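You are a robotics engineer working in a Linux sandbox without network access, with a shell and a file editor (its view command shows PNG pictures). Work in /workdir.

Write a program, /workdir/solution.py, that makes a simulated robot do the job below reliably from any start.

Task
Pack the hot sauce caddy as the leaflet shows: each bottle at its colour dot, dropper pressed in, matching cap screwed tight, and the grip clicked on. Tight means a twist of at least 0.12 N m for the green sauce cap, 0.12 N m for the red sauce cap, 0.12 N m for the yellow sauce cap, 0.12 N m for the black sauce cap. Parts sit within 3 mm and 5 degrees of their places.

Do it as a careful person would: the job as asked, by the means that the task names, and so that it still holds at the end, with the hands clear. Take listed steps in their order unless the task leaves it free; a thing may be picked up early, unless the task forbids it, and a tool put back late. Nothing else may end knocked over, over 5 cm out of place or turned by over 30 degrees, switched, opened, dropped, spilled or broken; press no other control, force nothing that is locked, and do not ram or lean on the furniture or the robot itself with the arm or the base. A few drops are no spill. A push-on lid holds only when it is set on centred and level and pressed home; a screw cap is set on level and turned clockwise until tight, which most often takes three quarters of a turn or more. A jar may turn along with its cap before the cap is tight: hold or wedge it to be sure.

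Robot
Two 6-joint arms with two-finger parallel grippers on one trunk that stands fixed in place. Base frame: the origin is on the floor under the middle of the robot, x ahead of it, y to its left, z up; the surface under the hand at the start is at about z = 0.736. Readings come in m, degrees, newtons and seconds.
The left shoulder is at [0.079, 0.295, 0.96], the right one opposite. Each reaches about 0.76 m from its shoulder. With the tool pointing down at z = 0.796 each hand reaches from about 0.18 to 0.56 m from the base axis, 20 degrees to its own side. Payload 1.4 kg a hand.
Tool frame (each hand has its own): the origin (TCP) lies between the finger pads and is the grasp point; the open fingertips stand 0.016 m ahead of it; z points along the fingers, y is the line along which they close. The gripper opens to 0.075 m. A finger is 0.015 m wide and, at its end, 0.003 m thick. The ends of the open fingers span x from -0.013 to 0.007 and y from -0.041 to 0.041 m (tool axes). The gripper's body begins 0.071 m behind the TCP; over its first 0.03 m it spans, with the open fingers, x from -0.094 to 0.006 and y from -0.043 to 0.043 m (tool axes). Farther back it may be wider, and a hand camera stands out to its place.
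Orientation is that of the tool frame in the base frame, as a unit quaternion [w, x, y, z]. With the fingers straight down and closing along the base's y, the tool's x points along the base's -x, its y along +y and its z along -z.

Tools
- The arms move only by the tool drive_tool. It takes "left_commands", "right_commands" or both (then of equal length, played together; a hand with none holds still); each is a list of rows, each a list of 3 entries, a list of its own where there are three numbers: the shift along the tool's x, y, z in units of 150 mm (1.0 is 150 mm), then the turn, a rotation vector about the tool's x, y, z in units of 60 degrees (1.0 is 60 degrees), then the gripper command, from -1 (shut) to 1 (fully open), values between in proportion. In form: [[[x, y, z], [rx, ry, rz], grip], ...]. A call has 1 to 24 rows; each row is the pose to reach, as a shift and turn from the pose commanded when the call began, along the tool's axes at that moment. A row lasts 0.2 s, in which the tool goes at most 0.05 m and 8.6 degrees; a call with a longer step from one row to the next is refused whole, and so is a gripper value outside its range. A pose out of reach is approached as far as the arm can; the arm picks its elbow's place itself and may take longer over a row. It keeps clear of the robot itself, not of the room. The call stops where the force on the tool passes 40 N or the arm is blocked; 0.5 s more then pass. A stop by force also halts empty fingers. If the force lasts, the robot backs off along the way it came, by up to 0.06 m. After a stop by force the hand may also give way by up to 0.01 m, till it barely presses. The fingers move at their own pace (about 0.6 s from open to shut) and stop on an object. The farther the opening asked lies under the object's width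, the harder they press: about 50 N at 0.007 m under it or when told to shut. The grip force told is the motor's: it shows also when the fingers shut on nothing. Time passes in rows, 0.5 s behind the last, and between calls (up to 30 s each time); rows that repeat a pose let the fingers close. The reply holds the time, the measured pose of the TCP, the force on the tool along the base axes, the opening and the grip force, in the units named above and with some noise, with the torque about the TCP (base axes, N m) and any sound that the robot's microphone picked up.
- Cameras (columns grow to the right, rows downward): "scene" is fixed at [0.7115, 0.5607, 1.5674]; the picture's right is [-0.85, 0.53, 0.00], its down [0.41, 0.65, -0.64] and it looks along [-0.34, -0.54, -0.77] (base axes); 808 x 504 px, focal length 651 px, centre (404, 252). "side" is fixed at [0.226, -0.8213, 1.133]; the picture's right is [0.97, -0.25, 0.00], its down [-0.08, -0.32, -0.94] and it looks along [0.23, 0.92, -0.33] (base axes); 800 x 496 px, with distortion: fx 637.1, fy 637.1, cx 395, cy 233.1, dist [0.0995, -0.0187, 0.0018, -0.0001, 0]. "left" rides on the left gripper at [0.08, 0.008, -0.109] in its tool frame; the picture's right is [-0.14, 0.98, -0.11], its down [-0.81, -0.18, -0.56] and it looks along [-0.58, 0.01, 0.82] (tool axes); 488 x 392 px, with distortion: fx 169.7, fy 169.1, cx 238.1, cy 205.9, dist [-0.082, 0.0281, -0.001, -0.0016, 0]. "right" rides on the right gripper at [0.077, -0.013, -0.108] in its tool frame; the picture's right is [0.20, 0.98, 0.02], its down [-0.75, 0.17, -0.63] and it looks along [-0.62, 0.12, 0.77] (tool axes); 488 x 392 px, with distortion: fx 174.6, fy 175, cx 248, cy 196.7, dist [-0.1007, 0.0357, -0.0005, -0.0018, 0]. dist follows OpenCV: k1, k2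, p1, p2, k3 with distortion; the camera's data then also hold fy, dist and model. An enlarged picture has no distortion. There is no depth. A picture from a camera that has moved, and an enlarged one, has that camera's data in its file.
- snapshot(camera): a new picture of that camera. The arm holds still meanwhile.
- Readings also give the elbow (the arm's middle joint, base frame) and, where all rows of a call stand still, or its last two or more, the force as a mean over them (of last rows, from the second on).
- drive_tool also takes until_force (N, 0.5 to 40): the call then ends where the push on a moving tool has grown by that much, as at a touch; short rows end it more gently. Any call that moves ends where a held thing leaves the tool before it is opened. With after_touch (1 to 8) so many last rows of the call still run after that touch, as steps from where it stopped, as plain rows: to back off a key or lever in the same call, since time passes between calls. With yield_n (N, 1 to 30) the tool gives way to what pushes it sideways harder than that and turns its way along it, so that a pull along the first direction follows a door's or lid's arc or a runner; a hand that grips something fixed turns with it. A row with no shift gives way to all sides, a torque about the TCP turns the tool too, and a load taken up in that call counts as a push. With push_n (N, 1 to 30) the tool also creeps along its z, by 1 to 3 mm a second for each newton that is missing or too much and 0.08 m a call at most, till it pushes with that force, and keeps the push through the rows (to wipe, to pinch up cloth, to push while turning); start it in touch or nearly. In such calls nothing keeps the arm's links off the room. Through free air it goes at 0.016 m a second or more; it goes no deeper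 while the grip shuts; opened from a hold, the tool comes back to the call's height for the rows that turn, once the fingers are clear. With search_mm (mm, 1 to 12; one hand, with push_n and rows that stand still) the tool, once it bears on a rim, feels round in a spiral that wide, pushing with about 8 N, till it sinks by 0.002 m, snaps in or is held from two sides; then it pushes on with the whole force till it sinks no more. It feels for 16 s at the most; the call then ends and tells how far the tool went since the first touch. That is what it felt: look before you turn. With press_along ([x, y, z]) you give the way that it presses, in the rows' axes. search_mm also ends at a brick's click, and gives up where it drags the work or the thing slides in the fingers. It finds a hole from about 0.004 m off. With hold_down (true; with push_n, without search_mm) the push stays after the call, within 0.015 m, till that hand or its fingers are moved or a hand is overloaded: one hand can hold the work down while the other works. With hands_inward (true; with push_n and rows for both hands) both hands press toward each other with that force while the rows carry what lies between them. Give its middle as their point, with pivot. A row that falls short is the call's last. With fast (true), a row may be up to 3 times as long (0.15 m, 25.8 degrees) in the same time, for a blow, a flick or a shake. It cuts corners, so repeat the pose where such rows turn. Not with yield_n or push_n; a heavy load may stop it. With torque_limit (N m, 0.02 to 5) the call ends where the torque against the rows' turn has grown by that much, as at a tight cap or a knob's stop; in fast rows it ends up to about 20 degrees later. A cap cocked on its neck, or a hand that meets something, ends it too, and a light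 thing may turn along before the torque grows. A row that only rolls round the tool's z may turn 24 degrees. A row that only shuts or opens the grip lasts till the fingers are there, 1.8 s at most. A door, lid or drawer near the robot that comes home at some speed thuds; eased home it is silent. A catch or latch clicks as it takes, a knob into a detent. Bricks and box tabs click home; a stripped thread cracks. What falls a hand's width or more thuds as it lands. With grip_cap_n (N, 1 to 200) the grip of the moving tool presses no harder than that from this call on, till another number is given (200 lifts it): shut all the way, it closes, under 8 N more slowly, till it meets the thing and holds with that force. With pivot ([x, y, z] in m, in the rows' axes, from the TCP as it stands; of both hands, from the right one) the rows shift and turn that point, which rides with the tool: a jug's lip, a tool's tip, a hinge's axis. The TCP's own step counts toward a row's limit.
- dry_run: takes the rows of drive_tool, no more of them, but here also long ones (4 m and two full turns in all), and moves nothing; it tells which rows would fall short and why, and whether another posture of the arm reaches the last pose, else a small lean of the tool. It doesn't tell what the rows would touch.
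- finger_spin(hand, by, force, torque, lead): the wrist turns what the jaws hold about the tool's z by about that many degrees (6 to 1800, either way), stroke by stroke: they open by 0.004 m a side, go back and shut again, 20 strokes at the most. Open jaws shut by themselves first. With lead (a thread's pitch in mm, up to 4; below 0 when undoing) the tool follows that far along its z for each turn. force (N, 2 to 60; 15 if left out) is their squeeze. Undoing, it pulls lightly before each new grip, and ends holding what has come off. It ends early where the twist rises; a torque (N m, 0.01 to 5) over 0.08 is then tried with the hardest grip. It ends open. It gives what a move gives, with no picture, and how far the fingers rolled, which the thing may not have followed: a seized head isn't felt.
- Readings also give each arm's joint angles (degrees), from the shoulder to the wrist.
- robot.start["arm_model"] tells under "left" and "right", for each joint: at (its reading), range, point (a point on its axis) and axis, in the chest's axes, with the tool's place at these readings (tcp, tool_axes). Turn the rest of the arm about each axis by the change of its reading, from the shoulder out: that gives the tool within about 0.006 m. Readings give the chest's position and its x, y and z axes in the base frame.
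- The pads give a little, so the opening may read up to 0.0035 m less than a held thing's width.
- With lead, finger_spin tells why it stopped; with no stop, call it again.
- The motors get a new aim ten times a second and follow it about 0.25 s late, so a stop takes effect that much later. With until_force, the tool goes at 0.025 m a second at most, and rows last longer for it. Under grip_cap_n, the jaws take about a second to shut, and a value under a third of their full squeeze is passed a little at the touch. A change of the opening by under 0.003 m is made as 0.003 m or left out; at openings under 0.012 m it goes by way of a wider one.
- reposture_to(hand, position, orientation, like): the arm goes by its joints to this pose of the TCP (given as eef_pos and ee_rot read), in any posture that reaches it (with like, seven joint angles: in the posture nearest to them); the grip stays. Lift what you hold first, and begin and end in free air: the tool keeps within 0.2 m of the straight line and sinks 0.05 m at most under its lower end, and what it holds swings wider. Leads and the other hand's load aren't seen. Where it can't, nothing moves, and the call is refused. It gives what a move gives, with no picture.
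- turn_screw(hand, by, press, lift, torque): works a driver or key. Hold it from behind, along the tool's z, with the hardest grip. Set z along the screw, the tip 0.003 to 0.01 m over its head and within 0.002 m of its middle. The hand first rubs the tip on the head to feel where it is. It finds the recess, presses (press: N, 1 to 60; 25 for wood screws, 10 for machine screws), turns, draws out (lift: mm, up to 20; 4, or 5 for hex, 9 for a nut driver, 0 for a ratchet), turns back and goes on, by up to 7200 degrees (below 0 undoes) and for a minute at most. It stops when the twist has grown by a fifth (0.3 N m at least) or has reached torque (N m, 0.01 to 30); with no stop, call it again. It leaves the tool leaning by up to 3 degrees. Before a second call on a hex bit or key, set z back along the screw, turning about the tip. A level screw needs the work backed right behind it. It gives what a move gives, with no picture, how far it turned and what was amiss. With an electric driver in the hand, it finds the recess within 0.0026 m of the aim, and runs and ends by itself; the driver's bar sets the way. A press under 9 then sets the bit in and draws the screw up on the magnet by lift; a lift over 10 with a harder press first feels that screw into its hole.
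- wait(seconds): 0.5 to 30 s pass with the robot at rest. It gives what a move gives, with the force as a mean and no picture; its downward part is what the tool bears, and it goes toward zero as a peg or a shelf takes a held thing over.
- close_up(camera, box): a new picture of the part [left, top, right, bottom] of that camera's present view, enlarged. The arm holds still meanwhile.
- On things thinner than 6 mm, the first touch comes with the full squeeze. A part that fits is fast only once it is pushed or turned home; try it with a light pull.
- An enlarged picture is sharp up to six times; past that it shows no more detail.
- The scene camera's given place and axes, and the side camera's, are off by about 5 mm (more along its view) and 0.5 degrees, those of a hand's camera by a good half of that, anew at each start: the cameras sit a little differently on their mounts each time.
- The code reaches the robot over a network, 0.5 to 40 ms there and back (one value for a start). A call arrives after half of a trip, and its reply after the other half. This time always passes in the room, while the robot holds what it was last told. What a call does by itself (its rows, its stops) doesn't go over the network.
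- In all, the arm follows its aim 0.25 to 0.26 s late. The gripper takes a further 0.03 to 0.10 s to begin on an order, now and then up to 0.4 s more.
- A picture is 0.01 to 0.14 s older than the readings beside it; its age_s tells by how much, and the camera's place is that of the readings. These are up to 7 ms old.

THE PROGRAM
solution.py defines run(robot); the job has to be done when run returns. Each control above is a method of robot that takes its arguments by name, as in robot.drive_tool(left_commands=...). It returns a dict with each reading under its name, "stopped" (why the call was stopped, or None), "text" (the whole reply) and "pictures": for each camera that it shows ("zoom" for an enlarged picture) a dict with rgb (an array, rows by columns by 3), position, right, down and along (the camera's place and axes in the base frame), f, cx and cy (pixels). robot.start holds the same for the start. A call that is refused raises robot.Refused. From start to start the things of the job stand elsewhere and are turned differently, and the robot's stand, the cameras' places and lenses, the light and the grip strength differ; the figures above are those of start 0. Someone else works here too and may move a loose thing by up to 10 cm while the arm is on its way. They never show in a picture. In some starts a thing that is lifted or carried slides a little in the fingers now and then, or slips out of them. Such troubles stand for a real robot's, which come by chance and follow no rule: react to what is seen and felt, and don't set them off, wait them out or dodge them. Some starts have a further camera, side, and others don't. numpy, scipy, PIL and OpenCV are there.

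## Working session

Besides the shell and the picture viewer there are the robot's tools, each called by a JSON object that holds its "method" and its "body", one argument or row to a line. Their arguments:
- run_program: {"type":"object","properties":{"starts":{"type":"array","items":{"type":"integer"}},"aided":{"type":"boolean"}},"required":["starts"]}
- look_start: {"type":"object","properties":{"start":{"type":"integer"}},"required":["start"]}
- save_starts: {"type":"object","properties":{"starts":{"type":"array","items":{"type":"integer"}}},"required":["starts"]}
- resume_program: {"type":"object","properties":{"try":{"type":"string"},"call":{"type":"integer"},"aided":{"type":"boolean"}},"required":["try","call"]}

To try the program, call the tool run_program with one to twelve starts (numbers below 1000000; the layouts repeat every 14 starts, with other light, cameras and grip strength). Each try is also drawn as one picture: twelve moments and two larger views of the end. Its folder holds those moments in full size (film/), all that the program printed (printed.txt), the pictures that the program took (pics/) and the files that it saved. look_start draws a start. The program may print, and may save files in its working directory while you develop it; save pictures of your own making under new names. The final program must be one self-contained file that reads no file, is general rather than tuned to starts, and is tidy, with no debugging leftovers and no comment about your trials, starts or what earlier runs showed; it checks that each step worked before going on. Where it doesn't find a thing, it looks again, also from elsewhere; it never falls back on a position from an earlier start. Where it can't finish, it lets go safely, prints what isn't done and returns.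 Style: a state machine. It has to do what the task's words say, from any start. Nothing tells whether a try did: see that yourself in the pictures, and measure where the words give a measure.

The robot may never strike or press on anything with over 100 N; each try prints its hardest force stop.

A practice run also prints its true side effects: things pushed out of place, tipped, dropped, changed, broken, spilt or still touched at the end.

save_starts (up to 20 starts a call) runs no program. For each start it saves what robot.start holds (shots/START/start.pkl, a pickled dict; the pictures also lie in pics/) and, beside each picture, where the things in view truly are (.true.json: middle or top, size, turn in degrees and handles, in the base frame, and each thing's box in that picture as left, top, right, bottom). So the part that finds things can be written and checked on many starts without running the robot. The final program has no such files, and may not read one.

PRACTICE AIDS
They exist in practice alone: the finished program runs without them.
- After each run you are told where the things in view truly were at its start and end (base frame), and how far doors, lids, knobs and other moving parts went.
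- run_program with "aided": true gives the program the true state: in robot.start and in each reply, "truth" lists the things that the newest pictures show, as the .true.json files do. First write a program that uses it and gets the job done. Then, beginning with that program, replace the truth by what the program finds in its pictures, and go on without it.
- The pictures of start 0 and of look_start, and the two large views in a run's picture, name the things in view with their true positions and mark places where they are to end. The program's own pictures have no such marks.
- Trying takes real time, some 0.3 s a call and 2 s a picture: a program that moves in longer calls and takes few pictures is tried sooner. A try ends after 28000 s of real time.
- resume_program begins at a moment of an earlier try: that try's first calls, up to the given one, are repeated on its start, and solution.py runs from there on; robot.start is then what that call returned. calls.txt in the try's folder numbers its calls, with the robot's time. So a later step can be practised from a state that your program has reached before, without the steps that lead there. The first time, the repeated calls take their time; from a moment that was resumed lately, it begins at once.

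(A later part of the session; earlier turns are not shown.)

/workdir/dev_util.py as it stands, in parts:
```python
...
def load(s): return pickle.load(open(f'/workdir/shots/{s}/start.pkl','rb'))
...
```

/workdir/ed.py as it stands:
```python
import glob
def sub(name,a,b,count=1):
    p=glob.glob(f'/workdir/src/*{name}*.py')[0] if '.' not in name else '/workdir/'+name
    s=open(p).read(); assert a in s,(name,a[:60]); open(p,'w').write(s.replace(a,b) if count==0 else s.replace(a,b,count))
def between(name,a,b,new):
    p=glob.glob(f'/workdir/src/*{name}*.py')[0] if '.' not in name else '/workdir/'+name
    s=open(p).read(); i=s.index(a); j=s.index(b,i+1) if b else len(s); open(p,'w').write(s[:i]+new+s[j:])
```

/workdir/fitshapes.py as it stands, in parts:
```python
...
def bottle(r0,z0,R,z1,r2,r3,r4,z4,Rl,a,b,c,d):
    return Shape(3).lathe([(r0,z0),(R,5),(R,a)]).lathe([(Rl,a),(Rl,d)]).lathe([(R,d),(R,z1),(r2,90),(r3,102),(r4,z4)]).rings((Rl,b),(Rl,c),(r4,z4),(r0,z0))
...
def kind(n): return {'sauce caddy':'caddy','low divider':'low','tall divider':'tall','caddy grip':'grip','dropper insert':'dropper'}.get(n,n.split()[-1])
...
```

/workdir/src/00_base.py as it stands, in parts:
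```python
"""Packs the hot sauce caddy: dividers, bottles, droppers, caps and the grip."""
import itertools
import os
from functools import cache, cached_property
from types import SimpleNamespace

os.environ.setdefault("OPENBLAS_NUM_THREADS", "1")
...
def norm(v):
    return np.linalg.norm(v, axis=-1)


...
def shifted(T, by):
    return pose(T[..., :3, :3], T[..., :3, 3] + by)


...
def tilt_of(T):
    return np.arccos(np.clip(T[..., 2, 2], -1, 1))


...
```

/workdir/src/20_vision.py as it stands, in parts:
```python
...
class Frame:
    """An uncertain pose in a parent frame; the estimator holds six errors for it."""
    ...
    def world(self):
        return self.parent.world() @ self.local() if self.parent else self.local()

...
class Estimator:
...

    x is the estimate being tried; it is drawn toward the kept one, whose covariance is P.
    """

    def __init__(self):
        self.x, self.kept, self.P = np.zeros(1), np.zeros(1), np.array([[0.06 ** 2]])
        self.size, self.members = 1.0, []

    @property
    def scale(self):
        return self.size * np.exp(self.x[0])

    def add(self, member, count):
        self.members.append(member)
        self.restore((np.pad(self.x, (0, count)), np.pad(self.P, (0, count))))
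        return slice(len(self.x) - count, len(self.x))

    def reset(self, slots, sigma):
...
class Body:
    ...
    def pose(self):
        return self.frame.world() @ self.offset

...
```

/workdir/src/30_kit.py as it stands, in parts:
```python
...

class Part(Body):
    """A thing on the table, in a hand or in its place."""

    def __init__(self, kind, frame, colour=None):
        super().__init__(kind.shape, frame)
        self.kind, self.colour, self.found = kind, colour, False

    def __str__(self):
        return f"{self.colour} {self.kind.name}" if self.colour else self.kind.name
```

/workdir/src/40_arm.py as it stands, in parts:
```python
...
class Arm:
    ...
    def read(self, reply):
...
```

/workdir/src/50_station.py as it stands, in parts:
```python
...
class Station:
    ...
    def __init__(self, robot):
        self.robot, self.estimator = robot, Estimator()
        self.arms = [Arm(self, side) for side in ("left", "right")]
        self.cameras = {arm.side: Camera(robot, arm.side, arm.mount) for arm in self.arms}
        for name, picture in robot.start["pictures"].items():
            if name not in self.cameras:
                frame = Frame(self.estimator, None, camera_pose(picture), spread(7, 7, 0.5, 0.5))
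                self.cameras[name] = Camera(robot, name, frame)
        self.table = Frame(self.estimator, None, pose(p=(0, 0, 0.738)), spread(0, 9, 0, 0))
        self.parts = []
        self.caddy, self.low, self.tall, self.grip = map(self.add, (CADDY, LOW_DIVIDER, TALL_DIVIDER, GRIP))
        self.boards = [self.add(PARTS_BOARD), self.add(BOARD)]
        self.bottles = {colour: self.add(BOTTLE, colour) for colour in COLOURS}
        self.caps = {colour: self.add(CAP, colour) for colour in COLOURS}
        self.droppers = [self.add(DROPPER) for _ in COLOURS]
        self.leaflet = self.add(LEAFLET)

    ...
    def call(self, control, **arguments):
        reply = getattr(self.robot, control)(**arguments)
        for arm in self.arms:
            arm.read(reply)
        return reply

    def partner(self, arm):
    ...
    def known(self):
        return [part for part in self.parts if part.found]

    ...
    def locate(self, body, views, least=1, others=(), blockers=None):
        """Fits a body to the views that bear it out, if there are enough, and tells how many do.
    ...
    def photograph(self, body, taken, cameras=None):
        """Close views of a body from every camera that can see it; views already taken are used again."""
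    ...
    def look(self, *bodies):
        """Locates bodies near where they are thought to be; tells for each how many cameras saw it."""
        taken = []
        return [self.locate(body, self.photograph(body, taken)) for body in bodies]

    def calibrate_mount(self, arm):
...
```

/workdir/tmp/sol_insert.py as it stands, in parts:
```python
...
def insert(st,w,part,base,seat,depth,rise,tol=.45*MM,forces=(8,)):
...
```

View /workdir/start0/pics/000_scene.png

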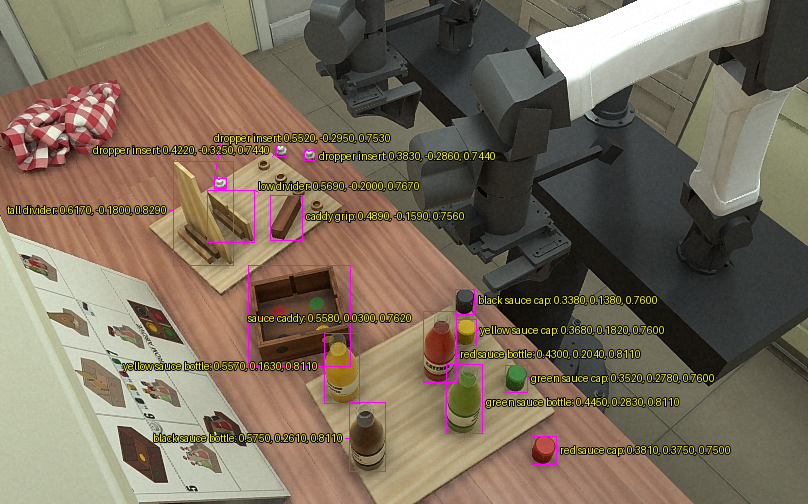

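```bash
cd /workdir && grep -rh "TEXT" runs/0[12]*/log.txt | sed 's/^\[[0-9]*\] //' | cut -c1-160 | sort | uniq -c | sort -rn | head -20; ls runs | tr '\n' ' '; grep -h -B12 -A6 "snap" runs/022*/log.txt | grep -v "fit\|settle\|route" | cut -c1-170 | head -60
```

```text
      4 TEXT heard: snap
002_start0 003_start0 006_start0 006_start3 006_start5 006_start9 007_start8 008_start8 009_start0 010_start11 010_start12 010_start3 011_start3 011_start9 012_start3 013_start9 014_start11 015_start11 016_start11 017_start11 018_start0 019_start0 019_start11 019_start3 020_start11 021_start11 022_start11 023_start11 024_start11 025_start11 026_start11 029_start0 029_start1 029_start10 029_start11 029_start12 029_start2 029_start3 029_start4 029_start5 029_start6 029_start7 029_start8 029_start9 [51] line_up 6.36 dropper [359.1  16.7 912.9] yaw 0.2 tilt 0.4 | true [358.0  16.0 911.0] yaw 0.0 tilt 1 || green bottle [360.3  17.2 820.3] yaw 0.1 tilt 0.3 | true [360.
[66] line_up 0.84 dropper [360.8  16.8 898.7] yaw 0.2 tilt 1.1 | true [360.0  17.0 897.0] yaw 0.0 tilt 1 || green bottle [360.4  17.3 820.2] yaw 0.1 tilt 0.3 | true [360.
[68] peck 0 [-0.6 -0.4  2.3] of 5.7 [-1.0  1.1 -0.6] [-1.3 -0.9  1.8]
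[68] True
[69] f4 [-0.6 -0.4  2.3] [-1.0  1.1 -0.6] F [-0.2 -0.4  2.4] T [ 3.0  1.0 -3.0]
[70] f8 [-0.3 -0.5  1.3] [-1.1  1.1 -0.6] F [-0.3 -0.8  3.9] T [-1.0 -3.0  0.0]
[71] f12 [-0.3 -0.7  0.4] [-1.2  1.1 -0.6] F [0.6 0.2 8.8] T [ 0.0 -1.0 -2.0]
[72] f16 [-0.2 -0.8 -0.5] [-1.3  1.1 -0.6] F [ 0.1  0.1 12.8] T [-3.0 -3.0  3.0]
[73] TEXT heard: snap
[73] f20 [ 0.4 -0.2 -2.2] [-1.2  1.1 -0.6] F [-0.0 -0.5 16.9] T [ 14.0 -20.0  -3.0]
[73] ['chest position', 'chest axes', 'heard', 'truth', 'pictures']
[84] end [-0.0  0.4  1.2] [-0.3 -0.1 -0.6] dropper [360.8  17.3 892.0] yaw -0.5 tilt 0.4 | true [360.0  17.0 890.0] yaw 0.0 tilt 0 green bottle [360.5  16.8 820.1] yaw 0.
[84] dropper right 2.901978153324635 [ 0.0  0.0 15.1] 20.0 0.0128
--
[110] line_up 1.75 dropper [421.5  71.1 896.5] yaw -165.0 tilt 0.1 | true [421.0  71.0 895.0] yaw -165.0 tilt 1 || black bottle [420.5  72.8 819.0] yaw 0.0 tilt 0.4 | tru
[116] line_up 0.20 dropper [421.1  73.0 897.9] yaw -164.7 tilt 0.5 | true [420.0  73.0 896.0] yaw -164.0 tilt 0 || black bottle [420.5  72.9 819.0] yaw 0.0 tilt 0.4 | tru
[117] peck 0 [0.2 0.0 2.1] of 5.7 [ 0.1 -0.4  0.2] [-2.8 -3.2  1.6]
[117] True
[118] f4 [0.2 0.0 2.1] [ 0.1 -0.4  0.2] F [-0.7 -1.0  2.4] T [ 1.0 -3.0  0.0]
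[119] f8 [ 0.1 -0.1  1.3] [ 0.1 -0.4  0.2] F [1.2 0.8 9.3] T [2.0 0.0 1.0]
[120] TEXT heard: snap
[120] f12 [ 0.6  0.2 -1.0] [ 0.2 -0.6  0.2] F [-1.4 -1.7 10.6] T [ 5.0 -2.0 -3.0]
[120] ['chest position', 'chest axes', 'heard', 'truth', 'pictures']
[128] end [0.2 0.5 2.0] [0.3 0.2 0.2] dropper [421.2  72.1 891.6] yaw -164.7 tilt 0.1 | true [420.0  72.0 890.0] yaw -164.0 tilt 0 black bottle [420.7  72.9 818.9] yaw 0.
[128] dropper right 2.54659687890509 [ 0.0  0.0 15.1] 20.0 0.0128
--
[148] line_up 7.32 dropper [420.8  11.0 912.9] yaw -74.8 tilt 0.6 | true [420.0  11.0 912.0] yaw -75.0 tilt 0 || red bottle [422.1  13.7 820.2] yaw 0.0 tilt 0.4 | true [4
[158] line_up 0.48 dropper [422.8  13.7 899.5] yaw -75.0 tilt 1.1 | true [422.0  14.0 898.0] yaw -75.0 tilt 1 || red bottle [422.0  13.6 820.1] yaw 0.0 tilt 0.4 | true [4
[159] peck 0 [ 0.5 -0.7  3.1] of 5.7 [-1.2 -0.6 -0.0] [-1.5 -1.2  0.5]
[159] True
[160] f4 [ 0.7 -1.2  2.3] [-1.4 -0.6 -0.0] F [-0.8 -0.2  0.8] T [-1.0 -3.0 -2.0]
[161] f8 [ 0.6 -1.0  1.0] [-1.4 -0.6 -0.0] F [-0.5  0.2  4.5] T [ 4.0 -1.0  1.0]
[162] f12 [ 0.3 -0.5  0.0] [-1.3 -0.6 -0.0] F [ 0.3  0.5 10.7] T [-1.0 -1.0 -2.0]
[163] f16 [ 0.1 -0.0 -0.9] [-1.3 -0.6 -0.0] F [-0.2  0.0 16.1] T [-3.0 -1.0  1.0]
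[164] TEXT heard: snap
[164] f20 [ 0.1 -0.1 -2.8] [-1.3 -0.6 -0.0] F [-2.0 -1.5 18.4] T [ 6.0 -5.0  2.0]
[164] ['chest position', 'chest axes', 'heard', 'truth', 'pictures']
[174] end [-0.4  0.4  1.2] [ 0.5  0.3 -0.0] dropper [422.8  13.9 891.8] yaw -75.0 tilt 0.4 | true [422.0  14.0 890.0] yaw -75.0 tilt 0 red bottle [422.0  13.4 819.9] yaw 
[174] green cap left 1.08779321399081 [ 0.0  0.0 18.1] 10.0 0.027800000000000002
```

```bash
cd /workdir && grep -v "settle\|route" runs/023*/log.txt | cut -c1-190 | sed -n 10,60p
```

```text
[21]   fit green cap x2 7 #28 le 0.94/1.0 d1.2 #29 ri 0.79/0.5 d1.3 #30 sc 0.92/0.3 d1.3 #31 si 0.95/0.8 d1.3
[21] green cap left 1.074570243104837 [ 0.0  0.0 18.1] 10.0 0.027800000000000002
[27]   fit green cap x2 4 #32 le 0.95/1.0 d0.8 #33 ri 0.85/0.6 d0.2 #34 sc 0.98/0.9 d0.2 #35 si 0.98/1.0 d0.2
[30] take green cap [407.4 294.0 770.5] yaw -73.8 tilt 0.3 | true [407.0 294.0 769.0] yaw -74.0 tilt 0 miss 0.6 gap 26.4 of 27.4
[35]   fit green cap x2 3 #36 le 0.94/0.8 d0.3 #37 ri 0.90/0.4 d0.4 #38 sc 0.91/0.2 d0.5 #39 si 0.95/0.6 d0.4
[35] held green cap [406.8 293.5 789.8] yaw -73.8 tilt 0.5 | true [406.0 294.0 788.0] yaw -74.0 tilt 0 [-0.1  0.5  0.0] [ 0.4 -0.1  0.1]
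[40]   fit green bottle x2 1 #40 ri 0.83/0.5 d0.3 #41 sc !0.34/0.6 d0.3 #42 si 0.88/0.5 d0.3
[44]   fit green cap x2 3 #43 le 0.94/0.7 d0.2 #44 ri 0.92/0.7 d0.9 #45 si 0.95/0.7 d0.9
[44] line_up 5.22 green cap [360.3  15.3 921.1] yaw -164.6 tilt 0.7 | true [359.0  16.0 919.0] yaw -165.0 tilt 0 || green bottle [358.7  13.8 821.1] yaw 0.1 tilt 0.3 | true [360.0  17.0 819.
[50]   fit green bottle x2 1 #46 ri 0.86/0.5 d0.2 #47 sc !0.36/0.6 d0.2 #48 si 0.85/0.5 d0.2
[54]   fit green cap x2 5 #49 le 0.92/0.7 d0.1 #50 ri 0.89/0.7 d0.5 #51 si 0.94/0.6 d0.5
[54] line_up 0.44 green cap [359.7  13.3 909.2] yaw -164.7 tilt 1.0 | true [359.0  14.0 907.0] yaw -165.0 tilt 1 || green bottle [358.6  13.6 821.2] yaw 0.1 tilt 0.3 | true [360.0  17.0 819.
[55] peck 0 [-0.3  0.1 18.9] of 18.7 [-1.1 -0.6  0.2] [-1.3  1.6  3.3]
[56] peck 0 [-0.4  0.2 18.9] of 18.7 [-1.1 -0.6  0.2] [-1.5  1.4  2.3]
[68] peck 1 [-0.3  0.3 19.1] of 18.7 [-1.0 -0.6  0.5] [-1.4  1.7  2.6]
[69] peck 1 [-0.3  0.3 19.1] of 18.7 [-1.0 -0.6  0.5] [-1.9  1.5  2.5]
[75] peck 2 [ 0.3  0.7 19.1] of 18.7 [-0.9 -0.8  0.4] [-1.0  1.1  2.5]
[76] peck 2 [ 0.3  0.7 19.1] of 18.7 [-0.9 -0.8  0.4] [-1.0  1.3  2.5]
[77] False
[78] h12 [ 0.5 -0.6 19.5] [ 0.4  0.4 -0.0] F [ 3.0 -2.3  2.8] T [5.0 4.0 1.0]
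[79] h8 [ 0.1 -0.5 18.8] [0.4 0.3 0.0] F [ 0.7 -1.2 10.7] T [12.0  3.0 -1.0]
[80] h4 [ 0.1 -0.3 18.3] [0.4 0.4 0.0] F [ 1.4 -0.7 12.5] T [14.0  6.0 -2.0]
[81] h0 [-0.0 -0.3 17.7] [0.7 0.5 0.0] F [ 0.5  0.1 13.2] T [14.0  3.0 -3.0]
[82] f4 [ 0.1 -0.4 18.7] [0.8 0.5 0.0] F [-0.7  0.5  5.7] T [ 0.0 -2.0  0.0]
[83] f8 [ 0.2 -0.6 18.7] [0.7 0.5 0.0] F [ 0.2 -0.4  6.7] T [ 5.0  1.0 -7.0]
[91]   fit green bottle x2 27 #52 le 0.83/0.2 d2.2 #53 ri 0.71/0.5 d3.7 #54 sc 0.83/0.6 d3.7 #55 si !0.59/0.5 d3.9
[95]   fit green cap x2 0 #56 le !0.41/0.9 d0.0 #57 ri !0.37/1.0 d0.0 #58 sc !0.20/0.9 d0.0 #59 si !0.22/1.0 d0.0
[95] end [ 0.2 -0.6 19.3] [0.8 0.6 0.0] green cap [361.1  16.8 906.6] yaw -164.9 tilt 0.9 | true [359.0  13.0 898.0] yaw -167.0 tilt 20 green bottle [361.3  16.1 820.5] yaw 0.1 tilt 0.2 | tr
[95] black cap right 1.188829361587985 [ 0.0  0.0 18.5] 20.0 0.027800000000000002
[104]   fit black cap x2 11 #60 ri 0.96/1.0 d2.7 #61 sc 0.94/0.8 d0.3 #62 si 0.95/1.0 d0.3
[109] take black cap [306.3 200.8 771.3] yaw -81.1 tilt 0.3 | true [308.0 201.0 769.0] yaw -80.0 tilt 0 miss 0.6 gap 26.6 of 27.4
[114]   fit black cap x2 41 #63 ri 0.94/0.8 d1.2 #64 sc 0.89/0.5 d2.8 #65 si 0.95/0.8 d2.8
[114] held black cap [308.7 199.9 789.0] yaw -81.4 tilt 1.0 | true [308.0 200.0 787.0] yaw -80.0 tilt 0 [-0.2  0.3  0.1] [-1.1 -0.1 -0.3]
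[117]   fit black bottle x2 13 #66 le 0.84/0.5 d3.0 #67 sc 0.82/0.3 d0.2
[121]   fit black cap x2 27 #68 le 0.86/0.5 d3.2 #69 ri 0.93/0.7 d1.2 #70 sc 0.89/0.4 d2.5 #71 si 0.89/0.6 d2.4
[121] line_up 4.49 black cap [419.5  71.4 915.9] yaw -89.9 tilt 0.7 | true [419.0  72.0 914.0] yaw -89.0 tilt 1 || black bottle [420.9  72.4 819.6] yaw 0.1 tilt 0.1 | true [420.0  72.0 819.0
[127]   fit black bottle x2 3 #72 le 0.80/0.5 d0.3 #73 sc 0.82/0.3 d0.2
[131]   fit black cap x2 18 #74 le 0.84/0.5 d1.1 #75 ri 0.92/0.6 d0.4 #76 sc 0.89/0.4 d1.2 #77 si 0.89/0.5 d1.2
[131] line_up 0.55 black cap [421.7  72.8 906.8] yaw -90.0 tilt 0.7 | true [421.0  73.0 905.0] yaw -89.0 tilt 1 || black bottle [420.8  72.7 819.4] yaw 0.1 tilt 0.2 | true [420.0  72.0 819.0
[133] peck 0 [ 0.8 -0.6 13.6] of 18.7 [-0.9 -1.1 -0.4] [-3.3 -3.3 -1.2]
[133] True
[134] h12 [1.0 0.0 9.9] [-0.3 -0.5 -0.4] F [3.6 4.2 0.2] T [-6.0  2.0 -4.0]
[135] h8 [ 1.5 -0.6  9.9] [-0.0 -0.2 -0.2] F [2.8 3.1 0.6] T [-9.0  7.0 -4.0]
[136] h4 [ 1.5 -0.5  8.6] [-0.1 -0.3 -0.1] F [0.4 0.7 3.9] T [-12.0  16.0  -4.0]
[137] h0 [ 1.5 -0.6  8.8] [-0.0 -0.2 -0.0] F [2.8 2.4 6.6] T [-24.0  18.0  -5.0]
[138] f4 [ 1.7 -0.9  8.6] [-0.1 -0.3 -0.0] F [1.0 1.0 4.2] T [-6.0  8.0  1.0]
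[139] f8 [ 1.8 -0.9  8.1] [-0.1 -0.3 -0.0] F [2.6 2.4 9.6] T [-17.0  15.0   2.0]
[145]   fit black bottle x2 2 #78 le 0.81/0.5 d0.7 #79 sc 0.80/0.3 d0.6
[149]   fit black cap x2 8 #80 le 0.96/1.0 d1.9 #81 ri 0.92/0.6 d1.4 #82 sc 0.91/0.9 d1.8 #83 si 0.89/0.2 d1.7
[149] end [0.6 0.3 9.9] [ 0.0  0.0 -0.8] black cap [421.2  72.6 896.1] yaw -91.4 tilt 0.2 | true [420.0  73.0 895.0] yaw -88.0 tilt 0 black bottle [420.6  73.3 819.3] yaw -0.6 tilt 0.2 | tru
[151] CHECKPOINT droppers
```

```bash
cd /workdir && cat > tmp/e1.py <<'EOF'
import sys; sys.path.insert(0,'/workdir')
from ed import *
sub('00_base','import itertools\nimport os\n','import itertools\nimport os\nfrom collections import Counter, namedtuple\nfrom enum import Enum, auto\n')
between('30_kit','class Part(Body):',None,'''# The height (mm) and turn (degrees) of a seat on its base, how deep the part enters it (mm), how closely it
# is lined up for that (mm), how hard the fingers that hold it may press (N), and whether it clicks home.
Fitting = namedtuple("Fitting", "height turn depth play force clicks")
FITTINGS = {LOW_DIVIDER: Fitting(FLOOR, 90, RIM - FLOOR, 0.45, 8, False),
            TALL_DIVIDER: Fitting(FLOOR, 0, RIM - FLOOR, 0.45, 8, False),
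            BOTTLE: Fitting(FLOOR, 0, RIM - FLOOR, 0.8, 0, False),
            DROPPER: Fitting(MOUTH - 5.8, 0, 5.8, 0.5, 18, True),
            CAP: Fitting(131, 0, 10, 0.5, 4, False),
            GRIP: Fitting(HEAD_TOP - 16, 0, 16, 0.4, 24, True)}
SCREWED_DOWN = 124.0


class Part(Body):
    """A thing on the table, in a hand or fitted to its base."""

    def __init__(self, kind, frame, colour=None, base=None):
        super().__init__(kind.shape, frame)
        self.kind, self.colour, self.base, self.fitting = kind, colour, base, FITTINGS.get(kind)
        self.place = np.array([0, 0, self.fitting.height if self.fitting else 0.0])
        self.found = self.entered = self.fitted = self.clicked = self.tight = False

    def __str__(self):
        return f"{self.colour} {self.kind.name}" if self.colour else self.kind.name

    @property
    def known(self):
        return self.found and (not self.entered or self.base.known)

    @property
    def seat(self):
        """The pose that the part is to have on its base."""
        return self.base.pose @ pose(rot(2, self.fitting.turn * DEG), self.place * MM * self.scale)

    @property
    def depth(self):
        return self.fitting.depth * MM * self.scale

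    def misfit(self):
        """How far the part is from its seat: sideways, upward and in tilt."""
        T = inv(self.seat) @ self.pose
        return SimpleNamespace(aside=norm(T[:2, 3]), above=T[2, 3], tilt=tilt_of(T))

    def in_seat(self):
        """Whether the part has at least begun to enter its seat."""
        misfit = self.misfit()
        return misfit.aside < 8 * MM and -0.012 < misfit.above < self.depth and misfit.tilt < 12 * DEG
''')
between('50_station','        self.parts = []','    @property\n    def scale','''        self.parts, self.sounds = [], []
        self.caddy = self.add(CADDY)
        self.bottles = [self.add(BOTTLE, colour, self.caddy) for colour in COLOURS]
        self.tall, self.low = self.add(TALL_DIVIDER, base=self.caddy), self.add(LOW_DIVIDER, base=self.caddy)
        self.grip = self.add(GRIP, base=self.tall)
        self.caps = [self.add(CAP, bottle.colour, bottle) for bottle in self.bottles]
        self.boards, self.leaflet = [self.add(PARTS_BOARD), self.add(BOARD)], self.add(LEAFLET)
        self.droppers = [self.add(DROPPER, base=bottle) for bottle in self.bottles]

    def add(self, kind, colour=None, base=None):
        self.parts.append(Part(kind, Frame(self.estimator, self.table), colour, base))
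        return self.parts[-1]

''')
sub('50_station','''            arm.read(reply)
        return reply''','''            arm.read(reply)
        self.sounds += [str(reply["heard"])] if reply.get("heard") else []
        return reply''')
sub('50_station','if part.found]','if part.known]')
sub('50_station','''        return [self.locate(body, self.photograph(body, taken)) for body in bodies]
''','''        return [self.locate(body, self.photograph(body, taken), others=self.slips(body)) for body in bodies]

    def slips(self, part):
        """The poses to which a part may have slid if it is held."""
        if part.frame.parent not in self.arms:
            return []
        pinch = part.frame.parent.world() @ pose(p=PAD)
        turns = np.array([-22, -13, -6, 6, 13, 22] if not part.kind.small else [-14, 14]) * DEG
        return [*(pinch @ pose(rot(1, turns)) @ inv(pinch) @ part.pose), shifted(part.pose, -7 * MM * UP)]
''')
EOF
python3 tmp/e1.py; python3 - <<'EOF'
import json,glob
t=json.load(open(glob.glob('/workdir/shots/0/pics/*scene*.true.json')[0]))
print(t.keys()); print([x for x in t['things'] if 'grip' in x['name'] or 'caddy' in x['name']]); print({k:v for k,v in t.items() if k!='things'})
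EOF
```

```text
dict_keys(['time_s', 'things'])
[{'name': 'sauce caddy', 'centre': [0.558, 0.03, 0.762], 'size': [0.125, 0.114, 0.052], 'yaw': -17.0, 'tilt': 0, 'foot_top_z': [0.735, 0.788], 'box': [248, 265, 350, 366]}, {'name': 'caddy grip', 'centre': [0.489, -0.159, 0.756], 'size': [0.08, 0.021, 0.023], 'yaw': -138.0, 'tilt': 0, 'foot_top_z': [0.745, 0.768], 'box': [270, 195, 302, 240]}]
{'time_s': 0.0}
```

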